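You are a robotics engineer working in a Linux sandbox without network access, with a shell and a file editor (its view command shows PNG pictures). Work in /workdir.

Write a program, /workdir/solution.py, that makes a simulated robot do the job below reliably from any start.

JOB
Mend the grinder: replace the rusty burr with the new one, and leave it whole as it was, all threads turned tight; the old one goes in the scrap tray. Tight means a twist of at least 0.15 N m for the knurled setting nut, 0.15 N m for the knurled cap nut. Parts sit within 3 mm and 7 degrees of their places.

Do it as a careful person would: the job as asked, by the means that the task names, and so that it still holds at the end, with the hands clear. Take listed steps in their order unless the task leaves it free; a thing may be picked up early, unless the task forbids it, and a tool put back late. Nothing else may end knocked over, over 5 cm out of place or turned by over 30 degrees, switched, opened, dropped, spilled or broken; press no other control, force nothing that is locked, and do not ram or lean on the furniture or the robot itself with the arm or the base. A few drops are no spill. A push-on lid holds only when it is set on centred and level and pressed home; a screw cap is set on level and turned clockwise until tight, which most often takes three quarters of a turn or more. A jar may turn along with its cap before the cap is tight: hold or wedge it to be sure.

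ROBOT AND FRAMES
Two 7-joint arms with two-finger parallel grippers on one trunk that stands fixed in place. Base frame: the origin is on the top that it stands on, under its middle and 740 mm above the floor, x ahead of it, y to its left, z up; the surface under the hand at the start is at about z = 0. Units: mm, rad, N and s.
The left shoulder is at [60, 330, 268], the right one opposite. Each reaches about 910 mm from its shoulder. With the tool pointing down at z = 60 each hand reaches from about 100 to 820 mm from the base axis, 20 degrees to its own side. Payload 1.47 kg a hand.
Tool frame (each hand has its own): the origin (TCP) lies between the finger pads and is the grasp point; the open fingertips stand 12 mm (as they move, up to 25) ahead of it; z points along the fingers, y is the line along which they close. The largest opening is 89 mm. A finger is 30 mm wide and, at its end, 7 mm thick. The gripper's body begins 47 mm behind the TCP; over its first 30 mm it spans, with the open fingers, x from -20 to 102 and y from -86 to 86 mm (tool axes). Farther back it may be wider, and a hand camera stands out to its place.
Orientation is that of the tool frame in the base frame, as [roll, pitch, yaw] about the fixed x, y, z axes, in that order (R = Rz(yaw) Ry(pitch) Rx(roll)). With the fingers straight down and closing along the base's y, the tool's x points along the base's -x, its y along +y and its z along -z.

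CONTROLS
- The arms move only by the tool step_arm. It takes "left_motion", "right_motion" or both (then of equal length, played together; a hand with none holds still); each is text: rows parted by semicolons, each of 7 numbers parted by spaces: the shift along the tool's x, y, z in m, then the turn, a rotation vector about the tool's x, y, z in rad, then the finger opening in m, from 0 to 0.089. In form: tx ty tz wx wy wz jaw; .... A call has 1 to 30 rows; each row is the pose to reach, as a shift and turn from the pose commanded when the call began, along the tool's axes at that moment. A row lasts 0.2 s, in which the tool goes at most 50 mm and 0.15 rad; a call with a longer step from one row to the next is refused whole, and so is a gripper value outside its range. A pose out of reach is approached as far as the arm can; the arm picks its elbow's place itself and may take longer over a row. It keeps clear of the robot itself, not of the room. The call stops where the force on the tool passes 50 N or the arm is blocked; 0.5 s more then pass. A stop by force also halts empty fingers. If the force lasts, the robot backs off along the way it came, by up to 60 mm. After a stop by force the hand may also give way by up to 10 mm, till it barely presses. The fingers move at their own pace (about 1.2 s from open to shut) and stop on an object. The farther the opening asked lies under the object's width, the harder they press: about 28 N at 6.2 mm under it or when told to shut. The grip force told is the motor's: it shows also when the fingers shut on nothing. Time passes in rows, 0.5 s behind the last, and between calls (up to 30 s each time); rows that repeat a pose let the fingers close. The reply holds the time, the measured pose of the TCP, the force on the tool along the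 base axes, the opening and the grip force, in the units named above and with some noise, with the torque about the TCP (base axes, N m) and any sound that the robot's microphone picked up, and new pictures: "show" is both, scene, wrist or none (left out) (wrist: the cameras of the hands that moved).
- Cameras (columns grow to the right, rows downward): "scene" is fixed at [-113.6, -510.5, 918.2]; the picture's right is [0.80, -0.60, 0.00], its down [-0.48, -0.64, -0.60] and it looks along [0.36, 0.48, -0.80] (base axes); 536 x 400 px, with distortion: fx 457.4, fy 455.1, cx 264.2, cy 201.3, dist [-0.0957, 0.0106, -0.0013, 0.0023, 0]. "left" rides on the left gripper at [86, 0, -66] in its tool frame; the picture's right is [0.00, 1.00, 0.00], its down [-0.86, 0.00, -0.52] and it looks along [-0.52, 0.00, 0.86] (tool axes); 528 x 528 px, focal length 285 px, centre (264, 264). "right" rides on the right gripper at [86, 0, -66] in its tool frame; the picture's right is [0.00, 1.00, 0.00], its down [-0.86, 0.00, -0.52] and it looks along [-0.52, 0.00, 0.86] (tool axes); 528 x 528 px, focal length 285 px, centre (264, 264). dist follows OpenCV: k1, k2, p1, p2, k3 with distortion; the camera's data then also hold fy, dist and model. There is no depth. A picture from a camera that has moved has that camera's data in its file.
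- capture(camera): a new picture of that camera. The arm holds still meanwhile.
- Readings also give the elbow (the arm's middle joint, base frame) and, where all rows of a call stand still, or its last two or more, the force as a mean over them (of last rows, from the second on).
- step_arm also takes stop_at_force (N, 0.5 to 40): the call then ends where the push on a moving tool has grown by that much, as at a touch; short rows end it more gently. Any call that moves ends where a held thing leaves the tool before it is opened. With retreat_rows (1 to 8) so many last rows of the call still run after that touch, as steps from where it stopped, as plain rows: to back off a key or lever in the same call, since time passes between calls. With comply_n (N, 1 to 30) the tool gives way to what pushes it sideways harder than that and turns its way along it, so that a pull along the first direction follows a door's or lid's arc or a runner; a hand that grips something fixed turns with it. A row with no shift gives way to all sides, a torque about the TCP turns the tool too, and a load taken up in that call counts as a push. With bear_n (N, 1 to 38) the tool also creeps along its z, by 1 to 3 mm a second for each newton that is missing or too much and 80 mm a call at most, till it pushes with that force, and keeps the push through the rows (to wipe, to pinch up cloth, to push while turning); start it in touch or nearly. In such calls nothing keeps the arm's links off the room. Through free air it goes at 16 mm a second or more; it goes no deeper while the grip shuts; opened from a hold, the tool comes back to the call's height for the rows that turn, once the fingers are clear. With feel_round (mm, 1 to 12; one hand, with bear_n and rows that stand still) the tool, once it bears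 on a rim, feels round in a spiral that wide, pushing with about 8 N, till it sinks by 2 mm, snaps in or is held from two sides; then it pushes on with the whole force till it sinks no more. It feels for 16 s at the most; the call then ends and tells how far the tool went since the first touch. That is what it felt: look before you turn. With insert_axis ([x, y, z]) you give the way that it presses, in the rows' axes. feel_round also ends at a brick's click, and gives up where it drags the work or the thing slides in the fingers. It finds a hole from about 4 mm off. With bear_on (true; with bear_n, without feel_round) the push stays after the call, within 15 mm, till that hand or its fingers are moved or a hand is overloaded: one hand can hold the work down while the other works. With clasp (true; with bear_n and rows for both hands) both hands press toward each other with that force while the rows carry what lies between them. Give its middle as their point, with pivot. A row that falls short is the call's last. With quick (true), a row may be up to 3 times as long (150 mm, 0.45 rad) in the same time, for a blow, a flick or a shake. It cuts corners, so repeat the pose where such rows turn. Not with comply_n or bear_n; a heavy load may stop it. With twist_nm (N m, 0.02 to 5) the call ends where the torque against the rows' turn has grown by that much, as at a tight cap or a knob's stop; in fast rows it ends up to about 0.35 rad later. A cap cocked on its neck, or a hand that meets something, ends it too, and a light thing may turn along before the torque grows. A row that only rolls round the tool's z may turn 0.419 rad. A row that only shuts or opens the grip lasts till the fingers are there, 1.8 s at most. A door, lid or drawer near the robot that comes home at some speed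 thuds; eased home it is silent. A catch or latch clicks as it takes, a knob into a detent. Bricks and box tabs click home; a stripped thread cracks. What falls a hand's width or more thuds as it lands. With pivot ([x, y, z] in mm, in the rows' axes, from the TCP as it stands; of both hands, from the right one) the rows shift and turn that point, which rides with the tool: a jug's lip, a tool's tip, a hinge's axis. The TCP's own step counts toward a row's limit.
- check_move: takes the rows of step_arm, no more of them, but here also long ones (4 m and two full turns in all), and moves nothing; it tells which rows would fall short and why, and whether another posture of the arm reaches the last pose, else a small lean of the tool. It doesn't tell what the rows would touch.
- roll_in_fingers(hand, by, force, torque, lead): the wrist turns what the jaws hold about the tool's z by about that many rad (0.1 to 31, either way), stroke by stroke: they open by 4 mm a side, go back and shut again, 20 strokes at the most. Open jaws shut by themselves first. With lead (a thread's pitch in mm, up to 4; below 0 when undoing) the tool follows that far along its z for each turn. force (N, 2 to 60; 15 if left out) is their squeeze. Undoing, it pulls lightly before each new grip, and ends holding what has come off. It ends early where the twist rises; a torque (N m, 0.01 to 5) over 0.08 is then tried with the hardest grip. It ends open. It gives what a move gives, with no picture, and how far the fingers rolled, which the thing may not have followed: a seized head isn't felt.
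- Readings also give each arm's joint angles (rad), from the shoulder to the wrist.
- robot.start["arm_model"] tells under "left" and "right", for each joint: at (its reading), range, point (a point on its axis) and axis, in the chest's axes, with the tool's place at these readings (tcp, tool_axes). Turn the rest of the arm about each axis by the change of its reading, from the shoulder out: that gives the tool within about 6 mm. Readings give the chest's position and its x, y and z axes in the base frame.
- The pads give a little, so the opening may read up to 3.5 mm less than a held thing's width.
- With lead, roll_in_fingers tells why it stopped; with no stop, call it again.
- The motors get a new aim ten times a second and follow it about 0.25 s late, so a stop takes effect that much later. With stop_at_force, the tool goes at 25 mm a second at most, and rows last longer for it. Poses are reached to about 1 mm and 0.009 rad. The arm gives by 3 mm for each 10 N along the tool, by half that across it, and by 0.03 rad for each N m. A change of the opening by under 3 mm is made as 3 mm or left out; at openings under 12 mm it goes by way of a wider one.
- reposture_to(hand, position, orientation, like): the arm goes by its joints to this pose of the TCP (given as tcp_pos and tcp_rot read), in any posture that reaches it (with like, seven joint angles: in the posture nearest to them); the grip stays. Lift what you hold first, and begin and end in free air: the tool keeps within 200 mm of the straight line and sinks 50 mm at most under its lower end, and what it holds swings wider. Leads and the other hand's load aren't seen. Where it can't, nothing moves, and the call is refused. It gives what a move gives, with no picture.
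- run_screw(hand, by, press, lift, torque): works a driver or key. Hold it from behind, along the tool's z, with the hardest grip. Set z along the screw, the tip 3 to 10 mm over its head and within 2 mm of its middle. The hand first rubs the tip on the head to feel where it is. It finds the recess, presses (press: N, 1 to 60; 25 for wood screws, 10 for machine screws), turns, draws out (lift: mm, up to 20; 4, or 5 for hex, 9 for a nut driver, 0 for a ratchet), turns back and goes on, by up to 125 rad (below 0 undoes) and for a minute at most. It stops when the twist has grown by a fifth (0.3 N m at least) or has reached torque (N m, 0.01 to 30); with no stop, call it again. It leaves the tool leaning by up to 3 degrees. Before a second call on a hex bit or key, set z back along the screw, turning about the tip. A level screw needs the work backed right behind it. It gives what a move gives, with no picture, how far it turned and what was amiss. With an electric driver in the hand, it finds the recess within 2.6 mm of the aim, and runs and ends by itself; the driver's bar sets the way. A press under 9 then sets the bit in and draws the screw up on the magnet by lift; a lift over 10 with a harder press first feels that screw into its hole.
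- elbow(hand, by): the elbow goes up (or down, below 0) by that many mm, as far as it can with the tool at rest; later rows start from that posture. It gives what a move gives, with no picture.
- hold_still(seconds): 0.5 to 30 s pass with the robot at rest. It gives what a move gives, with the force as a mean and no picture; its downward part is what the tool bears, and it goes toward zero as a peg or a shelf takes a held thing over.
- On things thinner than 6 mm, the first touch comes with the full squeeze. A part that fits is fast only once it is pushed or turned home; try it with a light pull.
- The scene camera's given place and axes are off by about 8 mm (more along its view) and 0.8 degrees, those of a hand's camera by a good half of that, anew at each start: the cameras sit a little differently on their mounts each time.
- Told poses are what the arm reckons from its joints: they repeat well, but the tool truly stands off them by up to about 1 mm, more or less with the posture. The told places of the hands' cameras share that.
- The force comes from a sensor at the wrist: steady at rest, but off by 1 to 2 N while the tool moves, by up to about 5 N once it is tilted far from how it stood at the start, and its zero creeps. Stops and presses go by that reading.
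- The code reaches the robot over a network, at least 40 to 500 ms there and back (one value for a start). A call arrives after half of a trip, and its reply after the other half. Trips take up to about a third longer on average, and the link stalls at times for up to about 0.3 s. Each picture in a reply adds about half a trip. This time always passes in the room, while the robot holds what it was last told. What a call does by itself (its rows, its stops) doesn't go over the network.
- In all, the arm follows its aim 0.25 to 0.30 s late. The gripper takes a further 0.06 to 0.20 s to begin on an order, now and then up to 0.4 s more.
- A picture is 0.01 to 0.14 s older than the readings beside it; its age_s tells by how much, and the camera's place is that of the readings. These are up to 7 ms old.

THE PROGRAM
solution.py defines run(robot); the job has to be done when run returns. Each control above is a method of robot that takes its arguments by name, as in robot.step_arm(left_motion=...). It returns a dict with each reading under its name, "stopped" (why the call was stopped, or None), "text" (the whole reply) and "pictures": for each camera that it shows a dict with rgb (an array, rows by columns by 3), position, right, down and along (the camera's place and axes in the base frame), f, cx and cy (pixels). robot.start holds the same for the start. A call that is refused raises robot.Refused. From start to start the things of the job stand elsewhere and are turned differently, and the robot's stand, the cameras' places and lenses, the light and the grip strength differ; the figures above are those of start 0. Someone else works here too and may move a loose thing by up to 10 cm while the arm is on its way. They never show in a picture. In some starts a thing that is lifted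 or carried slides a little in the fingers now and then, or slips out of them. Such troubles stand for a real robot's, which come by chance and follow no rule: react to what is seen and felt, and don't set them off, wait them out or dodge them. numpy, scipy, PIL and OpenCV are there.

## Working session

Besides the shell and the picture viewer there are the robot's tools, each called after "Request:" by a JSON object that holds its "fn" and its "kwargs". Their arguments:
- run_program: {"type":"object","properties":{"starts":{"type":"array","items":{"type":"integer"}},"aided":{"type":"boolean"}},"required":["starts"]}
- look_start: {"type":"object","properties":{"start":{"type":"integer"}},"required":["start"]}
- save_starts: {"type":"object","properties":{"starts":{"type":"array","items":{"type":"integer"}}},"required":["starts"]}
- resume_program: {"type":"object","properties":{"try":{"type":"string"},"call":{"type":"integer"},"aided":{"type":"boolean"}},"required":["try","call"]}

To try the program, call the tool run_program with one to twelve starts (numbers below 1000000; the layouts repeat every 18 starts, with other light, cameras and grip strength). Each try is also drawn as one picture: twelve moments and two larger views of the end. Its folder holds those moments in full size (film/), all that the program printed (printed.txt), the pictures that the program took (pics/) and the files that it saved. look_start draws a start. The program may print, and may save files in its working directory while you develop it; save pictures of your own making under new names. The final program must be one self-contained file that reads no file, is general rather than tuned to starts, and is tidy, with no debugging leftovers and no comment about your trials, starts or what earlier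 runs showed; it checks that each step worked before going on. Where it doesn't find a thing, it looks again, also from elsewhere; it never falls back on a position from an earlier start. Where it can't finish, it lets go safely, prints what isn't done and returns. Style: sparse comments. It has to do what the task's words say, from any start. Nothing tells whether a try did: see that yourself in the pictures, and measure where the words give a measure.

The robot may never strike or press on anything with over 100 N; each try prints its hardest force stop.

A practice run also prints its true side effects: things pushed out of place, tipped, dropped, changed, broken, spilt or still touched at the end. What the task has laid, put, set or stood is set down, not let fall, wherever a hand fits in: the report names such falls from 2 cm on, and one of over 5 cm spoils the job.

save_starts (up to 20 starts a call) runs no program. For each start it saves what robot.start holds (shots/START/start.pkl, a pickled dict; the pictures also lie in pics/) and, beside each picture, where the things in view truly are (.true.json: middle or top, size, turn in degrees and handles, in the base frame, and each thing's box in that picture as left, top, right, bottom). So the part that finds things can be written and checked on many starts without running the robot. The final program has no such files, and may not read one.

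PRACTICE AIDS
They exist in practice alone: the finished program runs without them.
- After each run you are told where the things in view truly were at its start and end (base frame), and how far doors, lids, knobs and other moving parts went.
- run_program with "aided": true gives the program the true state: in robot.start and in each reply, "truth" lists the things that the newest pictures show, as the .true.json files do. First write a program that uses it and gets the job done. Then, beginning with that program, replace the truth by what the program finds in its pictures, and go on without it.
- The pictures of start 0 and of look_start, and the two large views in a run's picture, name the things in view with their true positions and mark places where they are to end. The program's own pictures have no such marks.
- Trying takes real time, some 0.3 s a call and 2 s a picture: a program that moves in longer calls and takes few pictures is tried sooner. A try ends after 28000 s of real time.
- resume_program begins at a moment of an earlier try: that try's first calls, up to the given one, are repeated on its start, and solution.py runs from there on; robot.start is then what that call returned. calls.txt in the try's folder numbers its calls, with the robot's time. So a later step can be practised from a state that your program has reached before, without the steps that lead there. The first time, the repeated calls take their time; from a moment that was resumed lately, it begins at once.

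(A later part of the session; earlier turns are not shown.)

```bash
cd /workdir && cat src/e_hand.py
```

```text
# ---------------------------------------------------------------- hands

class Setback(Exception):
    """A step did not work and may be tried again."""


class OutOfReach(Setback):
    pass


class Missing(Setback):
    pass


WRIST = np.array([0, 0, -247.0])
ELBOW_OUT = [1.2, -1.2, -1.0, 2.1, -1.0, 1.9, 0.0]
BODY = [Block([-20, -60, -80], [20, 60, -47]), Block([-42, -54, -280], [42, 54, -80]),
        Block([20, -18, -110], [102, 18, -47]), Block([-64, -22, -130], [-42, 22, -80])]
BODY_POINTS = cloud(BODY, 12)


def camera_pose(picture):
    axes = np.c_[picture["right"], picture["down"], picture["along"]]
    return Pose(np.array(picture["position"], float), Rotation.from_matrix(axes).as_matrix())


def turn_between(a, b):
    return Rotation.from_matrix(a.T @ b).as_rotvec()


def heading_of(axes):
    return math.atan2(axes[1, 0], axes[0, 0])


def lean_of(axes):
    return -math.asin(axes[2, 0])


def grip_pose(part, foot, axes):
    """The tool's pose for a standing part; the lower corners of the fingertips stay off the ground."""
    height = max(part.tip, 1.5 + 15 * abs(axes[2, 0]))
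    return Pose(foot + height * UP - fingertip(part.width) * axes[:, 2], axes)


def side_grips(part):
    """The tool's poses for taking a fallen part across its axis, but for those that the part or the ground bars."""
    pose, shape = part.pose, part.shape
    points, axis = pose.place(cloud(outline_of(part), 3.0)), pose.R[:, 2]
    ground = max(points[:, 2].min(), 0)
    headings = math.atan2(axis[1], axis[0]) + np.arange(0, 2 * PI, PI / 6 if pose.tilt > 2.95 else PI)
    for (waist, width), heading, lean in product(shape.waists, headings, np.arange(-1.0, 0.9, 0.1)):
        R, waist = facing(heading, lean), pose.place(waist)
        depth = min(7, (waist[2] - ground - 1.5 - 15 * abs(math.sin(lean))) / math.cos(lean))
        grip = Pose(waist + (depth - fingertip(width)) * R[:, 2], R)
        stages = [(width + 3, 0)] + [(shape.girth, rise) for rise in (0, 15, 30)]
        if depth > 2.5 and grip.place(BODY_POINTS)[:, 2].min() > ground + 10 and not any(
                block.contains(grip.local(points - rise * UP)).any()
                for opening, rise in stages for block in BODY + finger_blocks(opening)):
            yield grip


def tipping(part, grip):
    """The least tilt at which a grip can set a fallen part down, with a fall counted as more; and the lean for it."""
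    hold, leans = grip.inverse() @ part.pose, np.arange(-1.0, 0.46, 0.05)
    ups = -np.c_[np.sin(leans), 0 * leans, np.cos(leans)]
    cosines = np.clip(ups @ hold.R[:, 2], -1, 1)
    fall = (ups @ hold.place(part.points).T).min(axis=1) + 15 * abs(ups[:, 0]) - fingertip(part.width) * ups[:, 2]
    tilts = np.arccos(abs(cosines) if part.shape.ends_alike else cosines) + 0.04 * np.maximum(fall - 8, 0)
    return max(tilts.min(), 0.2), leans[tilts.argmin()]


class Hand:
    STROKE = 2.8            # the wrist rolls this far to either side

    def __init__(self, robot, name):
        self.robot, self.name = robot, name
        self.side = 1 if name == "left" else -1
        self.shoulder = np.add(robot.start["arm_model"][name]["point"][0], robot.start["chest position"])
        self.read(robot.start)
        self.pose, self.jaw = self.measured, 89.0
        self.told_mount = self.mount = self.measured.inverse() @ camera_pose(robot.start["pictures"][name])
        self.calibrated = False
        self.part = self.hold = self.gripped = None
        self.tare = np.zeros(3)

    def read(self, reply):
        def own(key):
            return np.array(reply[f"{self.name}_{key}"], float)

        self.measured = Pose(own("tcp_pos"), Rotation.from_euler("xyz", own("tcp_rot")).as_matrix())
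        self.force = own("mean force" if f"{self.name}_mean force" in reply else "ft_force")
        self.torque, self.opening = own("torque"), float(own("opening"))
        self.roll = self.side * own("joint angles")[6]

    def look(self):
        return View(self.robot.capture(camera=self.name)["pictures"][self.name], self.measured, self.mount, self.opening)

    def bearing(self, p):
        return np.arctan2(p[..., 1] - self.shoulder[1], p[..., 0] - self.shoulder[0])

    def span(self, wrist):
        return np.linalg.norm(wrist - self.shoulder, axis=-1)

    def strain(self, wrist):
        """How far a place for the wrist lies outside the range in which this arm works well."""
        return max(0, 2 * (300 - self.span(wrist)), 5 * (self.span(wrist) - 640))

    def points(self, opening):
        """Points on the hand and on what it holds, in the tool frame."""
        held = [self.hold.place(self.part.points[::3])] if self.part else []
        return np.vstack([BODY_POINTS, cloud(finger_blocks(opening), 9), *held])

    def motion(self, rows):
        text = ";".join(" ".join(f"{x:.5f}" for x in (*shift / 1000, *spin, jaw / 1000)) for shift, spin, jaw in rows)
        return {f"{self.name}_motion": text}

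    def rows(self, poses):
        """Rows for a run of poses, whose turns may add up to more than half a circle."""
        rows, last = [], np.zeros(3)
        for pose in poses:
            spin = turn_between(self.pose.R, pose.R)
            last = min(spin, spin * (1 - 2 * PI / (np.linalg.norm(spin) + 1e-9)), key=lambda v: np.linalg.norm(v - last))
            rows.append((self.pose.local(pose.p), last, self.jaw))
        return rows

    def send(self, rows, **options):
        """Play rows of (shift, turn, jaw) and keep track of the commanded pose; tells if a touch ended them."""
        try:
            reply = self.robot.step_arm(**self.motion(rows), **options)
        except self.robot.Refused as refusal:
            raise Setback(f"a move was refused: {refusal}")
        self.read(reply)
        start, (shift, spin, self.jaw), stopped = self.pose, rows[-1], reply["stopped"] or ""
        goal = start @ Pose(shift, turn(spin))
        error, slant = self.measured.p - goal.p, turn_between(goal.R, self.measured.R)
        short = np.linalg.norm(error) > 5 or np.linalg.norm(slant) > 0.08
        if "on the row's line" in stopped:
            way = (goal.p - start.p) / max(np.linalg.norm(goal.p - start.p), 1e-6)
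            self.pose = Pose(goal.p + way * (error @ way), goal.R)
        elif stopped or short:
            self.pose = self.measured
        elif np.linalg.norm(self.force) < 2.5 and abs(self.torque[2]) < 0.05:
            self.pose = Pose(goal.p + 0.2 * error, goal.R @ turn(0.2 * slant))
        else:
            self.pose = goal
        if self.part and ("left the tool" in stopped or self.opening < self.gripped - 7):
            part, self.part = self.part, None
            part.pose, part.lost = upright(at(self.held.p, 0)), True
            raise Setback(f"the {part.name} has left the {self.name} hand")
        if "as much as was asked" in stopped or "by the amount asked" in stopped:
            return True
        if stopped:
            raise Setback(f"the {self.name} arm {stopped}")
        if short:
            raise OutOfReach(f"the {self.name} arm fell short")
        return False

    def follow(self, poses, rest=0, **options):
        poses = poses + poses[-1:] * rest
        for first in range(0, len(poses), 20):
            if self.send(self.rows(poses[first:first + 20]), **options):
                return True
        return False

    def line(self, start, goal, swing=0.0, step=45.0):
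        """Poses along a straight line, on which the tool swings about the vertical by so much."""
        rest = turn_between(start.R, rot_z(-swing) @ goal.R)
        n = math.ceil(max(np.linalg.norm(goal.p - start.p) / step, (abs(swing) + np.linalg.norm(rest)) / 0.135, 1))
        return [Pose(start.p + t * (goal.p - start.p), rot_z(t * swing) @ start.R @ turn(t * rest))
                for t in np.arange(1, n + 1) / n]

    def move(self, goal, step=45.0, rest=0, **options):
        return self.follow(self.line(self.pose, goal, step=step), rest, **options)

    def shift(self, by, **options):
        return self.move(Pose(self.pose.p + by, self.pose.R), **options)

    def set_jaw(self, opening):
        self.send([(np.zeros(3), np.zeros(3), opening)] * 3)

    def spin(self, angle, rise=0.0, rate=0.41, about=np.zeros(3), rest=0, **options):
        """Roll the downward tool anticlockwise about a point in its frame."""
        calls = 1 + int(abs(angle) / rate / 26)
        n = 1 + int(abs(angle) / rate / calls)
        shares = np.minimum(np.arange(1, n + rest + 1) / n, 1) / calls
        rows = [(about - rot_z(-t * angle) @ about - t * rise * UP, -t * angle * UP, self.jaw) for t in shares]
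        return any(self.send(rows, **options) for _ in range(calls))

    def regrip(self, p, roll):
        """Let go, roll the wrist back about this point and grip again."""
        part, self.part = self.part, None
        shift, angle, jaw = self.pose.local(p), roll - self.roll, part.width + 9
        n = math.ceil(abs(angle) / 0.41)
        rows = [(shift * UP, np.zeros(3), 0.0), (shift * UP, np.zeros(3), jaw), (shift, np.zeros(3), jaw)]
        self.send(rows + [(shift, -angle * UP * k / n, jaw) for k in [*range(1, n + 1), n, n, n]])
        self.tare = self.force
        self.shut_on(part)

    def shut_on(self, part, anyhow=False):
        self.set_jaw(0.0)
        if self.opening < part.width - 4 or (self.opening > part.width + 2 and not anyhow):
            raise Setback(f"the fingers did not close on the {part.name}")
        self.part, self.gripped = part, self.opening

    def let_go(self, room=18.0):
        part, self.part = self.part, None
        part.pose = self.held
        self.set_jaw(min(89.0, self.gripped + room))

    def release(self):
        self.let_go()
        self.move(self.high(self.pose), step=20)

    def lowest(self, pose):
        return pose.place(self.points(18.0))[:, 2].min()

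    def high(self, pose):
        return Pose(pose.p + max(0, CLEAR_HEIGHT - self.lowest(pose)) * UP, pose.R)

    def swing_to(self, goal):
        """The turn about the vertical that brings the tool to a pose without unwinding the wrist past its end."""
        start, end = self.bearing(self.pose.p), self.bearing(goal.p)
        return wrap(goal.yaw - end) + wrap(end - start) - self.roll - wrap(self.pose.yaw - start - self.roll)

    def route(self, goal):
        """Poses that lead over all that stands on the table, and round the own shoulder."""
        path = self.line(self.high(self.pose), self.high(goal), self.swing_to(goal), step=10.0)
        nearest = min(220, flat_distance(self.pose.p, self.shoulder), flat_distance(goal.p, self.shoulder))
        corners = [self.high(self.pose)]
        for pose in path[(len(path) - 1) % 4::4]:
            out = at(pose.p - self.shoulder, 0)
            corners.append(Pose(pose.p + out * max(0, nearest / np.linalg.norm(out) - 1), pose.R))
        return corners + [goal]

    def can_reach(self, goal):
        corners = self.route(goal)
        corners = corners[:-2:1 + len(corners) // 20] + corners[-2:]
        return "fall short" not in self.robot.check_move(**self.motion(self.rows(corners)))["text"]

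    def travel(self, goal):
        if flat_distance(goal.p, self.pose.p) < 25 and abs(self.swing_to(goal)) < 0.4:
            self.move(goal, rest=1)
            return
        if abs(self.swing_to(goal)) > 1.2 and self.pose.R[2, 2] < -0.9995:
            self.move(self.high(self.pose))
            with suppress(OutOfReach):
                self.spin(self.swing_to(goal))
        corners = [self.pose] + self.route(goal)
        self.follow([pose for a, b in zip(corners, corners[1:]) for pose in self.line(a, b)], rest=1)

    def change_posture(self, control, **arguments):
        with suppress(self.robot.Refused):
            self.read(control(hand=self.name, **arguments))
            self.pose = self.measured

    def stand_by(self):
        """Go to the side with the elbow out, which turns the shoulder's housing out of the other hand's way."""
        place = [290.0, self.side * 480.0, 400.0]
        self.raise_elbow()
        self.travel(Pose(np.array(place), facing(0.0)))
        self.change_posture(self.robot.reposture_to, position=place, orientation=[PI, 0, 0], like=ELBOW_OUT)

    def raise_elbow(self):
        self.change_posture(self.robot.elbow, by=300)

    def pose_for(self, foot, heading):
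        """The tool's pose that stands the held part on a point, upright to within what the camera can tell."""
        R = facing(heading, self.part.lean)
        axis = R @ self.hold.R[:, 2]
        normal = np.cross(axis, UP)
        R = turn(normal / (np.linalg.norm(normal) + 1e-9) * max(0, math.acos(np.clip(axis[2], -1, 1)) - 0.03)) @ R
        return Pose(foot - R @ self.hold.p, R)

    def heading_for(self, yaw):
        """The heading at which the held part has this yaw."""
        return yaw - (self.pose_for(np.zeros(3), 0.0) @ self.hold).yaw

    @property
    def held(self):
        return self.measured @ self.hold
```

```bash
cd /workdir && sed -n 1,380p src/f_job.py
```

```text
# ---------------------------------------------------------------- the scene

SEEN = 0.4
TIGHT = 0.3


class Bench:
    """What stands where, and how the hands find it and find room."""

    def __init__(self, robot):
        self.hands = [Hand(robot, "left"), Hand(robot, "right")]
        self.hand, self.shunned = self.hands[0], None
        self.parts = grinder_parts()
        self.old_burr, _, self.hopper, _, self.crank, self.cap = self.parts
        self.new_burr = replace(self.old_burr, name="new burr")
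        self.fitted = list(self.parts)
        self.table, self.blocked = Table(), []
        self.grinder = self.tray = self.mat = None

    def use_hand(self, *places):
        """The hand that best reaches the grinder and these places, with the other one out of its way."""
        wrists = np.array([at(self.grinder.p, 480)] + [at(p, 280) for p in places])

        def cost(hand):
            by_other_arm = any(flat_distance(p, hand.shoulder * [1, -1, 1]) < 175 for p in places)
            return max(650, *hand.span(wrists)) + 200 * by_other_arm + 1000 * (hand is self.shunned)

        hand = min(self.hands, key=cost)
        if hand is not self.hand:
            self.hand.stand_by()
            self.hand = hand
            hand.raise_elbow()
        if not hand.calibrated:
            self.calibrate(hand)
        return hand

    def look_down(self, hand, p, z, twist=0.0):
        hand.travel(Pose(at(p, z), facing(hand.bearing(p) + twist)))
        return hand.look()

    def survey(self):
        """Look over the table till the grinder, the tray and the mat are found."""
        best = SEEN
        for x, y in ((330, 230), (280, 150), (380, 330)):
            for hand in sorted(self.hands, key=lambda h: h.side * h.pose.p[1]):
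                hand.travel(Pose(np.array([x, hand.side * y, 350.0]), facing(0.0)))
            for hand in self.hands:
                view = hand.look()
                self.note_table(view)
                value, pose = search(view, replace(BOX, core=stack(self.fitted)),
                                     np.array([270, hand.side * 0.6 * y, 0]), 260, BOX_WALLS)
                if value > best:
                    best, self.grinder = value, pose
            if all(thing is not None for thing in (self.grinder, self.tray, self.mat)):
                self.hands[1].stand_by()
                return
        raise Setback("the grinder, the tray or the mat was not found")

    def note_table(self, view):
        self.table.add(view)
        self.tray = find_patch(view, "red", 26, (110, 130)) or self.tray
        self.mat = find_patch(view, "blue", MAT_TOP, (110, 110)) or self.mat

    def calibrate(self, hand):
        """Find how the camera sits on the hand by looking at the grinder from three sides."""
        hand.jaw = 89.0
        aside = upright(self.grinder.p, hand.bearing(self.grinder.p)).place([0, hand.side * 50, 0])
        views = [self.look_down(hand, aside, 300)]
        self.find_grinder(views[0], 25)
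        views += [self.look_down(hand, self.grinder.p, z, twist) for twist, z in ((1.6, 250), (-1.6, 235))]
        solids = [*stack(self.fitted), *BOX.extras]
        mount, grinder = calibrate(views, solids, self.grinder, hand.told_mount)
        if min(view.score(solids, grinder, BOX_WALLS) for view in views) < SEEN:
            raise Setback("the views of the grinder do not agree")
        hand.mount, self.grinder, hand.calibrated = mount, grinder, True
        for view in views:
            self.table.add(view)

    def find_grinder(self, view, radius):
        for reach in (radius, 130):
            value, pose = search(view, replace(BOX, core=stack(self.fitted)), at(self.grinder.p, 0), reach, BOX_WALLS)
            if value > SEEN:
                self.grinder = upright(at(pose.p, 0), self.grinder.yaw + wrap(pose.yaw - self.grinder.yaw, BOX.period))
                return
        raise Setback("the grinder is not where it was")

    def check_grinder(self, view, but=None):
        """Bring the grinder's pose up to date, and make sure that it stands under the hand."""
        before, hand = self.grinder, self.hand
        solids = assembly([part for part in self.fitted if part is not but])
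        hidden_by = BOX_WALLS + ([Placed(s, but.seated) for s in but.solids] if but in self.fitted else [])
        if hand.part:
            hidden_by += [Placed(s, before.inverse() @ view.tool @ hand.hold) for s in hand.part.solids]
        shifts = disc_of_shifts(8, 0.5)
        pose = Pose(before.p + shifts[view.scan(solids, before, shifts, hidden_by=hidden_by).argmax()], before.R)
        pose = refine([view], solids, pose, [3, 3, 0.01, 0, 0, 0.05], hidden_by=hidden_by)
        if view.score(solids, pose, hidden_by) > SEEN:
            self.grinder = pose
        else:
            self.find_grinder(self.look_down(hand, before.p, 340), 25)
        if flat_distance(before.p, self.grinder.p) > 4:
            raise Setback("the grinder has moved")

    def others(self, part):
        """What can hide a part on the grinder, in the grinder's frame."""
        return assembly([other for other in self.fitted if other is not part]) + BOX_WALLS

    def on_grinder(self, view, part):
        """The height of a part on the shaft, or None if it is not there."""
        best, top = (SEEN, None), SHAFT_TOP - (50 if part is self.hopper else 0)
        for low in np.arange(part.seat - 1, top, 12):
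            hidden_by = [Placed(solid, upright(-low * UP)) for solid in self.others(part)]
            rises = np.arange(0, 12, 0.5)
            scores = view.scan(part.shape.core, self.grinder @ upright(low * UP), np.outer(rises, UP), 0.5, 1.5, hidden_by)
            if scores.max() > best[0]:
                best = scores.max(), low + rises[scores.argmax()]
        return best[1]

    def note_yaw(self, view, part):
        """Measure how the hopper or the crank is turned on the grinder; a loose crank sags."""
        trials = [self.grinder @ Pose(part.seat * UP, rot_z(part.yaw + by) @ rot_y(sag))
                  for by in np.arange(-0.5, 0.5, 0.03 / part.shape.period) * part.shape.period
                  for sag in (0.0, 0.13)[:1 + (part is self.crank)]]
        pose = max(trials, key=lambda trial: view.scan(part.shape.extras, trial, disc_of_shifts(1.5, 1), 1.0).max())
        pose = refine([view], part.solids, pose, [0.5, 0.5, 1, 0.02, 0.02, 0.05])
        if view.score(part.shape.extras, pose) < 0.25:
            raise Setback(f"the turn of the {part.name} could not be seen")
        part.yaw = wrap(pose.yaw - self.grinder.yaw)
        if part.home_yaw is None:
            part.home_yaw = part.yaw

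    def level_at(self, view, part, p):
        """The height of what a part stands on, by the colour round its foot."""
        if p[2] > BOX_TOP / 2:
            return BOX_TOP
        angles = np.linspace(0, 2 * PI, 24)
        ring = view.project(p + (part.radius + 6) * np.c_[np.cos(angles), np.sin(angles), 0 * angles])
        for colour, level in (("blue", MAT_TOP), ("red", TRAY_FLOOR)):
            if view.sample(view.coloured(colour), ring).mean() > 0.3:
                return level
        return 0.0

    def spot(self, view, part, radius):
        """Look for a standing part round its last place."""
        value, pose = search(view, part.shape, part.pose.p, radius)
        level = self.level_at(view, part, pose.p)
        if abs(level - pose.p[2]) > 2:
            value, pose = search(view, part.shape, view.on_level(view.project(pose.p), level), 6)
        part.lost = value < SEEN + 0.1
        if not part.lost:
            yaw = part.pose.yaw + wrap(pose.yaw - part.pose.yaw, part.shape.period or 2 * PI)
            part.pose = upright(at(pose.p, level), yaw)
        return not part.lost

    def loose(self, but):
        return [part for part in self.parts + [self.new_burr]
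                if part.pose is not None and not part.lost and part not in (but, *self.fitted)]

    def things(self, but):
        """Points on the grinder and on each loose part whose place is known."""
        return ([self.grinder.place(cloud(assembly(self.fitted) + BOX_WALLS))]
                + [part.pose.place(part.points) for part in self.loose(but)])

    def unexplained(self, view, part):
        """The places on the table where the view shows something that is not accounted for."""
        odd = view.open & ~(view.coloured("wood") | view.coloured("blue") | view.coloured("red"))
        for points in self.things(part):
            cv2.fillConvexPoly(odd, cv2.convexHull(np.round(view.project(points)).astype(np.int32)), 0)
        odd = cv2.morphologyEx(odd, cv2.MORPH_OPEN, np.ones((3, 3), np.uint8))
        odd = cv2.dilate(odd, cv2.getStructuringElement(cv2.MORPH_ELLIPSE, (int(part.radius / 2) | 1,) * 2))
        places = view.on_level(np.argwhere(odd[::2, ::2])[:, ::-1] * 2, 8) - 8 * UP
        ground = cv2.erode(cv2.dilate(self.ground().astype(np.uint8), np.ones((7, 7))), np.ones((11, 11))) > 0
        return places[ground[self.table.cells(places)] & (np.linalg.norm(places - view.camera.p, axis=1) < 520)]

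    def ground(self):
        """The cells of the table that hold nothing but known things."""
        known = self.table.disc(self.grinder.p, 95) | self.table.disc(self.tray.p, 95) | self.table.disc(self.mat.p, 85)
        patches = cv2.morphologyEx((self.table.bare | known).astype(np.uint8), cv2.MORPH_OPEN, np.ones((5, 5), np.uint8))
        labels = cv2.connectedComponents(patches)[1]
        return labels == labels[self.table.cells(self.grinder.p)]

    def locate(self, part):
        """Find a part that has been dropped or moved, however it lies."""
        middle, rejected = part.pose.p, []
        if flat_distance(middle, self.grinder.p) < 70 and self.fits_next(part):
            if self.on_grinder(self.look_round(self.grinder.p, 234, 0.0), part) is not None:
                self.fitted.append(part)
                part.lost = False
                return
        for p, z, twist in ([(middle, 234, twist) for twist in (0.0, 2.1, -2.1)]
                            + [(self.grinder.p, 250, twist) for twist in (1.6, -1.6, 0.0)]
                            + [(np.array([300, y, 0]), 340, twist) for y in (0, 250, -250) for twist in (1.5, -1.5)]):
            view = self.look_round(p, z, twist)
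            self.note_table(view)
            fits = guesses([view], part, self.unexplained(view, part))[:3]
            if p is self.grinder.p and self.hopper not in self.fitted:
                fits += guesses([view], part, self.grinder.place(disc_of_shifts(62, 2) + BOX_TOP * UP))[:2]
            for value, pose in fits:
                place = middle_of(part, pose)
                if value > SEEN - 0.05 and all(np.linalg.norm(place - other) > 15 for other in rejected):
                    if self.inspect(part, place):
                        return
                    rejected.append(place)
        raise Missing(f"the {part.name} was not found")

    def look_round(self, p, z, twist):
        """Look down from over a place, or from as near to it as there is room."""
        hand = self.use_hand(p)
        hand.jaw = 89.0
        options = [Pose(at(p, z) - [back, 0, 0], facing(hand.bearing(p) + twist)) for back in range(0, 250, 40)]
        hand.travel(self.roomiest(hand, options, 89.0, extra=lambda pose: flat_distance(pose.p, p)))
        return hand.look()

    def fits_next(self, part):
        return len(self.fitted) == (0 if part.shape is BURR else self.parts.index(part))

    def inspect(self, part, place):
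        """Look at a place from close by and from two sides; tells if the part rests there."""
        hand, views = self.use_hand(place), []
        hand.jaw = 89.0
        for side in (1, -1):
            options = [Pose(at(place, place[2] + z), facing(hand.bearing(place) + side * twist))
                       for twist in np.arange(0.6, 2.6, 0.3) for z in np.array([70, 110, 160, 220]) + np.ptp(part.points[:, 2])]
            with suppress(OutOfReach):
                hand.travel(self.roomiest(hand, options, 89.0, extra=lambda pose: pose.p[2] / 2))
                views.append(hand.look())
        if not views:
            return False
        place = at(place, self.level_at(views[0], part, place))
        value, pose = max(guesses(views, part, place + disc_of_shifts(14, 1.2), 3.0, 2000),
                          key=lambda fit: fit[0] - 0.04 * np.clip(abs(middle_of(part, fit[1])[2] - place[2]), 1, 6))
        if value < SEEN + 0.05 or (part.shape is BURR and is_rusty(views[0], pose) != (part is self.old_burr)):
            return False
        part.pose = pose if pose.tilt > 0.3 else upright(at(pose.p, place[2]), pose.yaw)
        if part is self.hopper and pose.tilt <= 0.3:
            self.spot(views[-1], part, 6)
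        part.lost = False
        return True

    def crowding(self, but):
        flat = [self.tray.place(cloud(TRAY)), self.mat.place(cloud(MAT))]
        return self.table.crowding(self.ground(), self.things(but) + flat)

    def roomiest(self, hand, options, opening, but=None, extra=lambda pose: 0.0, then=None):
        """Of some poses for the tool, the one within reach that has most room and strains the arm least.

        If `then` is given, the pose that lies so far from it counts as well.
        """
        crowding, points = self.crowding(but), hand.points(opening)

        def stages(pose):
            return [pose, pose @ then] if then else [pose]

        def cost(pose):
            twist = abs(wrap(pose.yaw - hand.bearing(pose.p)))
            strain = max(hand.strain(pose.place(WRIST)), hand.strain(at(pose.place(WRIST), 480)))
            tries = sum(np.linalg.norm(b.p - pose.p) < 15 and np.linalg.norm(turn_between(b.R, pose.R)) < 0.25
                        for b in self.blocked)
            return crowding(pose.place(points)) + strain + 10 * twist + 500 * (twist > 2.75) + 400 * tries

        ranked = sorted(((sum(map(cost, stages(pose))) + extra(pose), pose) for pose in options), key=lambda item: item[0])
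        for value, pose in ranked[:30]:
            if value < math.inf and all(map(hand.can_reach, stages(pose))):
                return pose
        raise OutOfReach(f"the {hand.name} hand does not reach there")

    def parking(self, hand, tool, twists, then=None):
        """A pose on a bare place near the grinder, for a tool pose that puts the held part on the origin."""
        covered = ~(self.table.bare & self.ground()) | self.table.disc(self.tray.p, 75) | self.table.disc(self.mat.p, 65)
        for points in self.things(hand.part):
            covered[self.table.cells(points)] = True
        room = cv2.distanceTransform((~covered).astype(np.uint8), cv2.DIST_L2, 5) * self.table.CELL
        places = self.table.points[46:112:4, 60:260:4].reshape(-1, 3)
        footprint = (tool @ hand.hold).place(hand.part.points[::5])
        poses = [upright(p, hand.bearing(p) + twist) for p in places[room[self.table.cells(places)] > 30] for twist in twists]

        def cost(pose):
            gap = room[self.table.cells((pose @ tool.inverse()).place(footprint))].min()
            return 0.4 * flat_distance(pose.p, self.grinder.p) + 0.04 * max(0, 85 - gap) ** 2 + 1000 * (gap < 10)

        options = sorted((pose @ tool for pose in poses), key=lambda pose: cost(pose) + hand.strain(pose.place(WRIST)))
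        return self.roomiest(hand, options[:400], hand.gripped + 20, hand.part, cost, then)


# ---------------------------------------------------------------- the job

class Repair(Bench):
    def __init__(self, robot):
        super().__init__(robot)
        self.plan = ([(self.take_off, part) for part in reversed(self.parts)]
                     + [(self.put_on, part) for part in [self.new_burr] + self.parts[1:]]
                     + [(self.line_up, self.crank), (self.tighten, self.cap)])
        self.corrections = 0

    def run(self):
        self.persist(self.survey)
        self.persist(self.note_crank)
        searches = 2
        while self.plan:
            try:
                self.hand.raise_elbow()
                self.persist(*self.plan[0])
                self.plan.pop(0)
            except Missing:
                if self.hopper not in self.fitted or not searches:
                    raise
                searches -= 1
                self.plan_search()

    def plan_search(self):
        """A part that is nowhere to be seen may be in the hopper, so that has to come off."""
        (step, missing), above = self.plan[0], self.fitted[2:]
        dig = [(self.take_off, part) for part in [*reversed(above), missing]]
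        if step == self.put_on:
            self.plan = dig + [(self.put_on, part) for part in above] + self.plan
        else:
            self.plan = dig + self.plan[len(dig):]

    def persist(self, step, *arguments):
        self.shunned = None
        for attempt in range(7):
            try:
                if attempt:
                    self.back_off()
                if self.hand is self.shunned and self.hand.part:
                    self.park(self.hand)
                return step(*arguments)
            except Setback as setback:
                print(setback)
                if attempt == 6 or isinstance(setback, Missing):
                    raise
                if isinstance(setback, OutOfReach):
                    self.shunned = self.hand

    def back_off(self):
        hand = self.hand
        if hand.part in self.fitted:
            hand.let_go()
        elif not hand.part and hand.jaw < 45:
            hand.set_jaw(min(89.0, max(hand.opening + 10, 45.0)))
        self.rise(hand)

    def leave(self):
        """Set down what is still held, and clear the hands."""
        for last_resort in (False, False, True):
            try:
                self.back_off()
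                if self.hand.part and not last_resort:
                    self.park(self.hand)
                return self.hand.stand_by()
            except Setback as setback:
                print(setback)

    def note_crank(self):
        hand = self.use_hand()
        view = self.look_down(hand, self.grinder.p, 270, 0.8)
        self.check_grinder(view, self.crank)
        self.note_yaw(view, self.crank)
        self.hopper.yaw = self.crank.yaw

    # ------------------------------------------------------------ handling

    def best_grip(self, hand, part, pose, leans=()):
        """The tool's axes for gripping a standing part; other leans than its own serve only where it is hemmed in."""
        headings = pose.yaw + np.array([0, PI]) if part.shape.period else hand.bearing(pose.p) + np.arange(-10, 11) * 0.25

        def cost(grip):
            """A part that is not round fixes the tool's twist on the grinder, too."""
            on_grinder = grip.yaw - pose.yaw + self.grinder.yaw + (part.home_yaw or part.yaw)
            twist = abs(wrap(on_grinder - hand.bearing(self.grinder.p))) if part.shape.period else 0
            return 10 * twist + 400 * (twist > 2.75) + 150 * (abs(lean_of(grip.R) - part.lean) > 0.01)

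        options = [grip_pose(part, pose.p, facing(heading, lean)) for heading in headings for lean in (part.lean, *leans)]
        return self.roomiest(hand, options, part.width + 12, part, cost).R

    def close_in(self, hand, goal, short=3.0):
        """Go straight down to a grip."""
        hand.move(Pose(at(goal.p, hand.pose.p[2]), goal.R), rest=3)
        hand.tare = hand.force
        if hand.move(goal, step=5, stop_at_force=4):
```

```bash
cd /workdir && sed -n 381,742p src/f_job.py; cat src/z_debug.py
```

```text
            if hand.measured.p[2] > goal.p[2] + short:
                self.blocked.append(goal)
                raise Setback("the fingers met something on their way")
            hand.shift(UP)

    def grip(self, hand, part, pose, axes):
        hand.jaw = part.width + 12
        self.close_in(hand, grip_pose(part, pose.p, axes))
        hand.shut_on(part)
        hand.hold = hand.measured.inverse() @ pose
        hand.hold.p[1] = 0.0

    def check_hold(self, hand, view):
        """Measure how the part sits in the fingers; tells whether it sits as it was taken."""
        part, pivot, before = hand.part, np.array([0, 0, 18.0]), view.tool @ hand.hold
        shifts = disc_of_shifts(10, 0.5)[:, [0, 2, 1]] @ view.tool.R.T
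        trials = []
        for tilt in np.arange(-5, 6) * 0.06:
            pose = view.tool @ Pose(pivot - rot_y(tilt) @ pivot, rot_y(tilt)) @ hand.hold
            scores = view.scan(part.solids, pose, shifts, spacing=1.5) - 0.006 * np.linalg.norm(shifts, axis=1)
            trials.append((scores.max() - 0.3 * abs(tilt), Pose(pose.p + shifts[scores.argmax()], pose.R)))
        pose = max(trials, key=lambda trial: trial[0])[1]
        pose = refine([view], part.solids, pose, [1, 0.3, 1, 0.005, 0.03, 0.05 * bool(part.shape.period)], view.tool)
        if view.score(part.solids, pose) < 0.3:
            return False
        sunk = before.p[2] - pose.p[2]
        if abs(sunk) < 2.5:
            # The camera judges distance less well than the height at the grip was known.
            ray = pose.place(part.points.mean(axis=0)) - view.camera.p
            pose = Pose(pose.p + 0.8 * sunk * ray / ray[2], pose.R)
        hand.hold = view.tool.inverse() @ pose
        askew = math.acos(min(1.0, (facing(0, part.lean) @ hand.hold.R)[2, 2]))
        return abs(sunk) < 5 and askew < (0.06 if part.pitch else 0.2)

    def rise(self, hand):
        """Go straight up, giving way where the held part binds on the shaft."""
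        for _ in range(5):
            if not hand.move(hand.high(hand.pose), step=5, stop_at_force=6):
                return
            hand.shift(0.15 * at(hand.force, 0) - 2 * UP)
        raise Setback("the hand could not rise freely")

    def take(self, part, to=None):
        """Get a part into a hand, standing, from wherever it is."""
        places = [] if to is None else [to]
        for _ in range(8):
            if self.hand.part is part:
                return self.hand
            if part in self.fitted:
                self.lift_off(self.use_hand(*places), part)
            elif part.lost:
                self.locate(part)
            elif part.pose.tilt > 0.3:
                self.stand_up(self.use_hand(part.pose.p), part)
            else:
                self.pick_up(self.use_hand(part.pose.p, *places), part)
        raise Setback(f"the {part.name} could not be taken")

    def pick_up(self, hand, part):
        before = part.pose
        axes = self.best_grip(hand, part, before, (0.3, 0.0, -0.3))
        hand.jaw = part.width + 20
        hand.travel(grip_pose(part, before.p + 45 * UP, axes))
        if self.spot(hand.look(), part, 14) and flat_distance(before.p, part.pose.p) < 6:
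            self.grip(hand, part, part.pose, rot_z(part.pose.yaw - before.yaw) @ axes if part.shape.period else axes)
            hand.shift(15 * UP, step=8)
            if abs(lean_of(axes) - part.lean) > 0.01:
                self.park(hand)

    def stand_up(self, hand, part):
        """Tip a fallen part toward its foot; where there is no room for that, lay it somewhere else first."""
        pose, grips = part.pose, list(side_grips(part))
        least = min((tipping(part, grip)[0] for grip in grips), default=0.0)

        def cost(grip):
            gap = tipping(part, grip)[0] - least
            return 300 * gap + 30 * abs(lean_of(grip.R)) if gap < 0.25 else 350 + 150 * abs(lean_of(grip.R))

        goal = self.roomiest(hand, grips, part.shape.girth, part, cost)
        if cost(goal) < 350:
            lean, then = tipping(part, goal)[1], None
        else:
            lean = lean_of(goal.R)
            then = goal.inverse() @ min(grips, key=lambda grip: cost(grip) + abs(wrap(grip.yaw - goal.yaw)))
        hand.jaw = part.shape.girth
        hand.travel(hand.high(goal))
        hand.move(Pose(goal.p + (np.ptp(pose.place(part.points)[:, 2]) + 20) * UP, goal.R))
        part.lost = True
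        self.close_in(hand, goal, 7.0)
        hand.shut_on(part, anyhow=True)
        hand.hold = hand.measured.inverse() @ pose
        hand.shift(15 * UP, step=8)
        tool = Pose(np.zeros(3), facing(0, lean))
        tool = Pose(-middle_of(part, tool @ hand.hold), tool.R)
        try:
            self.set_down(hand, self.parking(hand, tool, (-1.8, -1.5, -1.2, 1.2, 1.5, 1.8), then), 20.0)
        except Setback:
            if hand.part:
                self.set_down(hand, goal, 20.0)
            raise
        finally:
            part.lost = True

    def set_down(self, hand, goal, slack=12.0):
        """Lower the held part till it touches, near this pose of the tool, and let go."""
        part = hand.part
        hand.travel(Pose(goal.p + 42 * UP, goal.R))
        touched = hand.shift(-32 * UP, step=5, stop_at_force=3) or hand.shift(-18 * UP, step=2, stop_at_force=3)
        if not touched or hand.measured.p[2] > goal.p[2] + slack:
            self.table.bare &= ~self.table.disc(hand.held.p, 30)
            raise Setback(f"the {part.name} did not meet the surface where it should")
        hand.let_go()
        hand.shift(-48 * hand.pose.R[:, 2])

    def stand_on(self, hand, foot, heading):
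        """Stand the held part on a point, and see that it stays there."""
        part = hand.part
        hand.travel(hand.pose_for(foot + 42 * UP, heading))
        self.check_hold(hand, hand.look())
        self.set_down(hand, hand.pose_for(foot, heading))
        part.pose = upright(at(part.pose.p, foot[2]), part.pose.yaw)
        if not self.spot(hand.look(), part, 10):
            raise Setback(f"the {part.name} does not stand where it was put")

    def park(self, hand):
        goal = self.parking(hand, hand.pose_for(np.zeros(3), 0.0), np.arange(-2.0, 2.1, 0.5))
        self.stand_on(hand, at((goal @ hand.hold).p, 0), goal.yaw)

    # ------------------------------------------------------------ taking apart

    def take_off(self, part):
        if part is self.old_burr:
            self.scrap(self.take(part, self.tray.p))
        else:
            self.park(self.take(part))

    def hover(self, hand, part, axes):
        """Look at the grinder from above it, ready to go down on a part; gives the view."""
        hand.jaw = part.width + 20
        hand.travel(grip_pose(part, at(self.grinder.p, CLEAR_HEIGHT + 3 - part.tip), axes))
        view = hand.look()
        self.check_grinder(view, part)
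        return view

    def lift_off(self, hand, part):
        before = self.grinder @ part.seated
        axes = self.best_grip(hand, part, before)
        view = self.hover(hand, part, axes)
        height = self.on_grinder(view, part) or part.seat
        if height < part.seat + 4 and not part.pitch:
            height = part.seat
        if part.shape.period:
            self.note_yaw(view, part)
            axes = rot_z(wrap(self.grinder.yaw + part.yaw - before.yaw, PI)) @ axes
        if part.pitch:
            hand.spin(-hand.STROKE - hand.roll)
            axes = facing(hand.pose.yaw)
        try:
            self.grip(hand, part, self.grinder @ upright(height * UP, part.yaw), axes)
        except Setback:
            if self.on_grinder(view, part) is None:
                self.fitted.remove(part)
                part.pose, part.lost = self.grinder, True
            raise
        if part.pitch:
            self.unscrew(hand, part)
        self.fitted.remove(part)
        part.lost = False
        try:
            self.rise(hand)
        except Setback:
            if hand.part:
                self.fitted.append(part)
            raise

    def unscrew(self, hand, part):
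        for _ in range(12):
            angle = hand.STROKE - hand.roll
            level = hand.pose.p[2] + part.pitch * angle / (2 * PI)
            hand.spin(angle, level + 1 - hand.pose.p[2], rest=3)
            if not self.threaded(hand):
                return
            hand.regrip(at(self.grinder.p, level), -hand.STROKE)
        raise Setback(f"the {part.name} did not come free")

    def threaded(self, hand):
        """Pull lightly to feel whether the nut is held by its thread."""
        start = hand.measured.p[2]
        for _ in range(5):
            if hand.force[2] - hand.tare[2] < -2.0:
                return True
            if hand.measured.p[2] > start + 2.5:
                return False
            hand.shift(1.2 * UP, rest=3)
        return True

    def scrap(self, hand):
        part = hand.part
        for twist, z in ((0.0, 260), (1.3, 300), (-1.3, 300), (0.0, 380)):
            heading = hand.bearing(self.tray.p) + twist
            hand.travel(hand.high(Pose(upright(self.tray.p, heading).place([50, 0, z]), facing(heading, part.lean))))
            tray = find_patch(hand.look(), "red", 26, (110, 130))
            if tray:
                break
        else:
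            raise Setback("the scrap tray was not found")
        self.tray, foot = tray, tray.place(TRAY_FLOOR * UP)
        self.stand_on(hand, foot, heading_of(self.best_grip(hand, part, upright(foot))))
        if part.pose.p[2] != TRAY_FLOOR or flat_distance(part.pose.p, tray.p) > 35:
            raise Setback("the rusty burr is not in the tray")

    # ------------------------------------------------------------ putting together

    def put_on(self, part):
        if part.pose is None:
            self.find_spare(part)
        hand = self.take(part)
        self.slip_on(hand, part)
        if part.pitch:
            self.screw_on(hand, part, tight=part is not self.cap)
        else:
            self.fitted.append(part)
        hand.release()
        self.verify(hand, part)

    def find_spare(self, part):
        hand = self.use_hand(self.mat.p)
        hand.jaw = 89.0
        part.pose = upright(at(self.mat.p, MAT_TOP))
        self.spot(self.look_down(hand, self.mat.p, 150), part, 60)

    def verify(self, hand, part):
        """See that a part sits at its height and is turned as it was."""
        view = hand.look()
        self.check_grinder(view, part)
        height = self.on_grinder(view, part)
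        if height is None:
            view = self.hover(hand, part, facing(hand.bearing(self.grinder.p), part.lean))
            height = self.on_grinder(view, part)
        if height is None or abs(height - part.seat) > (6 if part is self.crank else 3):
            raise Setback(f"the {part.name} does not sit in its place")
        if part.shape.period:
            self.note_yaw(view, part)
            if abs(wrap(part.yaw - part.home_yaw - part.drag, part.shape.period)) > 0.07:
                raise Setback(f"the {part.name} is not turned as it was")

    def slip_on(self, hand, part):
        """Lower the held part over the shaft till it rests on its seat or on the start of its thread."""
        if part.shape.period:
            part.yaw = part.home_yaw + part.drag
            heading = hand.heading_for(self.grinder.yaw + part.yaw)
        else:
            heading = heading_of(self.best_grip(hand, part, self.grinder @ part.seated))
        hand.travel(hand.pose_for(at(self.grinder.p, CLEAR_HEIGHT), heading))
        view = hand.look()
        if not self.check_hold(hand, view):
            self.park(hand)
            raise Setback(f"the {part.name} did not sit well in the fingers")
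        self.check_grinder(view)
        if part.shape.period:
            heading = hand.heading_for(self.grinder.yaw + part.yaw)
        if part.pitch:
            hand.spin(hand.STROKE - hand.roll)
            heading = hand.pose.yaw
        rest, entry = part.seat + part.thread, SHAFT_TOP - (50 if part is self.hopper else 0)
        level, offset = entry + 4, np.zeros(3)
        for attempt in range(12):
            hand.move(hand.pose_for(at(self.grinder.p + offset, level), heading), rest=3)
            if level > entry:
                hand.tare = hand.force
            hand.shift((rest - 6 - level) * UP, step=3, stop_at_force=4 if level > entry else 7)
            if hand.held.p[2] < min(rest + 4, entry - 1.7):
                return
            level, push = hand.held.p[2] + 3, at(hand.force - hand.tare, 0)
            hand.shift(3 * UP)
            if level < entry:
                offset = at(hand.held.p - self.grinder.p, 0) + 0.12 * push + rot_z(2.4 * attempt) @ [0.4, 0, 0]
            elif np.linalg.norm(push) > 0.7 and np.linalg.norm(offset) < 2.5:
                offset = offset + push / np.linalg.norm(push)
            else:
                offset = rot_z(2.4 * attempt) @ [1.5 + 0.12 * attempt, 0, 0]
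        raise Setback(f"the {part.name} did not go over the shaft")

    def screw_on(self, hand, part, tight):
        about = at(hand.hold.p, 0)
        for stroke in range(14):
            angle, rate = hand.STROKE + hand.roll, 0.25 if stroke < 5 and not hand.held.p[2] < part.seat + 1.5 else 0.1
            firm = hand.spin(-angle, -part.pitch * angle / (2 * PI), rate, about, twist_nm=0.1)
            level = hand.pose.p[2]
            if part not in self.fitted:
                if not firm and not self.threaded(hand):
                    raise Setback(f"the thread of the {part.name} did not catch")
                self.fitted.append(part)
            if firm and (not tight or self.twist_home(hand)):
                if hand.held.p[2] > part.seat + 3.5:
                    raise Setback(f"the {part.name} binds before it is down")
                return
            hand.regrip(at(self.grinder.p, level), hand.STROKE)
            about = np.zeros(3)
        raise Setback(f"the {part.name} did not tighten")

    def twist_home(self, hand):
        """Turn in small steps, reading the twist at rest; where the fingers slip, a little less has to do."""
        most = 0.0
        for _ in range(16):
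            if most > TIGHT or hand.roll < -hand.STROKE - 0.15:
                break
            hand.spin(-0.05, rest=2)
            most = max(most, hand.torque[2])
        return most > 0.7 * TIGHT

    def crank_error(self, hand):
        heading = self.grinder.yaw + self.crank.home_yaw
        heading += PI * (abs(wrap(heading - hand.bearing(self.grinder.p))) > PI / 2)
        self.note_yaw(self.hover(hand, self.cap, facing(heading)), self.crank)
        return wrap(self.crank.yaw - self.crank.home_yaw)

    def grip_cap(self, hand, roll):
        self.hover(hand, self.cap, facing(hand.pose.yaw))
        hand.spin(roll - hand.roll)
        self.grip(hand, self.cap, self.grinder @ self.cap.seated, facing(hand.pose.yaw))

    def line_up(self, crank):
        """Where the crank stands askew, ease the cap nut and shut the fingers round the knob's place."""
        hand = self.use_hand()
        while self.corrections < 5 and not -0.035 < self.crank_error(hand) < 0.065:
            self.corrections += 1
            home = self.grinder @ upright(crank.seat * UP, crank.home_yaw + 0.035)
            grips = [grip_pose(crank, home.place([72, 0, 17]), facing(home.yaw + side)) for side in (0, PI)]
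            grip = self.roomiest(hand, grips, 60.0)
            self.grip_cap(hand, min(hand.roll, 1.5))
            hand.spin(1.0, 0.2, 0.1, rest=1)
            hand.release()
            hand.jaw = 80.0
            hand.travel(hand.high(grip))
            self.close_in(hand, grip)
            hand.set_jaw(24.0)
            hand.set_jaw(45.0)
            self.grip_cap(hand, hand.STROKE)
            self.screw_on(hand, self.cap, tight=False)
            hand.release()

    def tighten(self, cap):
        hand = self.use_hand()
        self.grip_cap(hand, hand.STROKE)
        self.screw_on(hand, cap, tight=True)
        hand.release()
        self.verify(hand, cap)
        if abs(self.crank_error(hand)) > 0.08:
            if self.corrections < 3:
                self.plan += [(self.line_up, self.crank), (self.tighten, cap)]
            else:
                print("Not done: the crank is not turned as it was")


def run(robot):
    repair = Repair(robot)
    try:
        repair.run()
    except Setback:
        print("Not done:", ", ".join(f"{step.__name__.replace('_', ' ')} the {part.name}" for step, part in repair.plan))
    repair.leave()

# ---- development hooks
import pickle as _pk, traceback as _tb, functools as _ft
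np.set_printoptions(suppress=True, precision=1, linewidth=250)
_LOG = open("log.txt", "w"); _S = dict(n=0, t=0.0, calls=0, truth={}, depth=0, step='')
_NAMES = {"hopper": "brass hopper", "crank": "grinder crank", "setting nut": "knurled setting nut", "cap nut": "knurled cap nut"}
def _log(*a):
    _LOG.write("%4d %6.1f " % (_S['calls'], _S['t']) + " ".join(str(x) for x in a) + "\n"); _LOG.flush()
_print = print
def print(*a):
    _log("!!", *a); _print("c%d t%.0f" % (_S['calls'], _S['t']), _S['step'], *a)
def _P(P): return "%s y%.1f t%.1f" % (P.p, math.degrees(P.yaw), math.degrees(P.tilt))
def _T(name):
    t = _S['truth'].get(_NAMES.get(name, name))
    return "TRUE[%s y%s t%s z%s]" % (t['centre'][:2], t['yaw'], t['tilt'], t['foot_top_z']) if t else ""
class _Robot:
    def __init__(s, r): s.r = r; s.start = r.start; s.Refused = r.Refused
    def __getattr__(s, k):
        def call(**kw):
            _S['calls'] += 1
            r = getattr(s.r, k)(**kw); _S['t'] = r.get('clock', _S['t']); _S['reply'] = r
            if k == 'capture': _S['truth'] = {t['name']: t for t in r.get('truth') or []}
            if k == 'check_move' and 'fall short' in r['text']: _log('check', r['text'][:130])
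            if k in ('elbow', 'reposture_to'): _log(k, kw['hand'], r[kw['hand'] + '_joint angles'], r['stopped'] or '')
            if k == 'step_arm':
                h = 'left' if 'left_motion' in kw else 'right'; rows = kw[h + '_motion'].split(';'); l = np.array(rows[-1].split(), float)
                st = (r['stopped'] or '').replace('the force on the tool changed by as much as was asked', 'touch').replace("; the commanded pose now lies on the row's line, as far along as the tool got", '')
                _log("   mv", h[0], len(rows), l[:3] * 1000, "%.2f" % l[5], "->", r[h + '_tcp_pos'], "q[%s]" % " ".join("%.2f" % q for q in r[h + '_joint angles']), "F", np.array(r.get(h + '_mean force', r[h + '_ft_force'])), "Tz", r[h + '_torque'][2], "o", r[h + '_opening'], st[:250],
                     *([x for x in r['text'].split('\n') if 'ound' in x or 'heard' in x or 'microphone' in x][:1]))
            return r
        return call
_look = Hand.look
def _look2(self):
    v = _look(self); _S['n'] += 1; name = "%03d_%s" % (_S['n'], self.name[0]); p = _S['reply']['pictures'][self.name]
    _pk.dump({'pic': {k: x for k, x in p.items() if k != 'rgb'}, 'truth': _S['truth'], 'tool': tuple(v.tool), 'mount': tuple(self.mount), 'open': self.opening, 'step': _S['step'],
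              'part': self.part and self.part.name, 'hold': self.hold and tuple(self.hold), 'grinder': _S['job'].grinder and tuple(_S['job'].grinder), 'fitted': [(q.name, q.yaw) for q in _S['job'].fitted],
              'loose': [(q.name, tuple(q.pose)) for q in _S['job'].loose(None)], 'bare': np.packbits(_S['job'].table.bare), 'tray': _S['job'].tray and tuple(_S['job'].tray), 'mat': _S['job'].mat and tuple(_S['job'].mat)}, open(name + '.pkl', 'wb'))
    cv2.imwrite(name + '.png', p['rgb'][..., ::-1]); _log("look", name, v.tool.p); return v
Hand.look = _look2
def _trace(owner, name, after=None):
    f = getattr(owner, name) if owner else globals()[name]
    @_ft.wraps(f)
    def g(*a, **k):
        if not after:
            label = name + " " + " ".join(x.name for x in a if isinstance(x, Part)); _log("==", label)
            if name in ('take_off', 'put_on', 'line_up', 'tighten'): _S['step'] = label
        r = f(*a, **k)
        if after: _log(name, after(r, *a))
        return r
    setattr(owner, name, g) if owner else globals().__setitem__(name, g)
for _n in "take_off put_on pick_up stand_on lift_off unscrew slip_on screw_on scrap back_off stand_up locate inspect verify plan_search leave line_up tighten".split(): _trace(Repair, _n)
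_trace(None, 'search', lambda r, v, sh, ar, rad, *a: "r%d %.2f %s" % (rad, r[0], _P(r[1])))
_trace(None, 'guesses', lambda r, v, p, pl, *a: "n%d " % len(pl) + " | ".join("%.2f %s t%.0f" % (x[0], middle_of(p, x[1])[:2].round(), math.degrees(x[1].tilt)) for x in r[:3]) + " " + _T(p.name))
_trace(Repair, 'inspect', lambda r, s, p, pl: "%s %s %s mid %s %s" % (p.name, r, _P(p.pose), middle_of(p, p.pose), _T(p.name)))
_trace(Repair, 'calibrate', lambda r, s, h: "%s mount %s %s grinder %s %s" % (h.name, h.mount.p - h.told_mount.p, np.degrees(turn_between(h.told_mount.R, h.mount.R)), _P(s.grinder), _T('hand grinder')))
_trace(Repair, 'check_grinder', lambda r, s, v, *a: "%s %s" % (_P(s.grinder), _T('hand grinder')))
_trace(Repair, 'on_grinder', lambda r, s, v, p: "%s %s %s" % (p.name, r, _T(p.name)))
_trace(Repair, 'note_yaw', lambda r, s, v, p: "%s %.1f %s" % (p.name, math.degrees(wrap(p.yaw + s.grinder.yaw)), _T(p.name)))
_trace(Repair, 'spot', lambda r, s, v, p, *a: "%s %s %s %s" % (p.name, r, _P(p.pose), _T(p.name)))
_trace(Repair, 'roomiest', lambda r, s, h, o, *a: '%s n%d %s tw %.1f lean %.1f' % (h.name, len(o), r.p, wrap(r.yaw - h.bearing(r.p)), lean_of(r.R)))
_trace(Repair, 'check_hold', lambda r, s, h, v: "%s %s hold %s %.2f world %s %s" % (h.part.name, r, h.hold.p, v.score(h.part.solids, v.tool @ h.hold), _P(v.tool @ h.hold), _T(h.part.name)))
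_trace(Repair, 'parking', lambda r, s, h, *a: "%s %s tw %.1f crowd %.0f" % (h.part.name, r.p, wrap(r.yaw - h.bearing(r.p)), s.crowding(h.part)(r.place(h.points(40)))))
_trace(Repair, 'best_grip', lambda r, s, h, p, f, *a: "%s %s tw %.1f lean %.2f crowd %.0f" % (h.name, p.name, wrap(heading_of(r) - h.bearing(f.p)), lean_of(r), s.crowding(p)(grip_pose(p, f.p, r).place(h.points(p.width + 12)))))
_init = Repair.__init__
def _init2(self, robot): _S['job'] = self; _init(self, robot)
Repair.__init__ = _init2
_run = run
def run(robot):
    try: _run(_Robot(robot))
    except Exception:
        _log(_tb.format_exc()); _print(_tb.format_exc()[-500:])
    _print("end t%.0f calls %d" % (_S['t'], _S['calls']))
```

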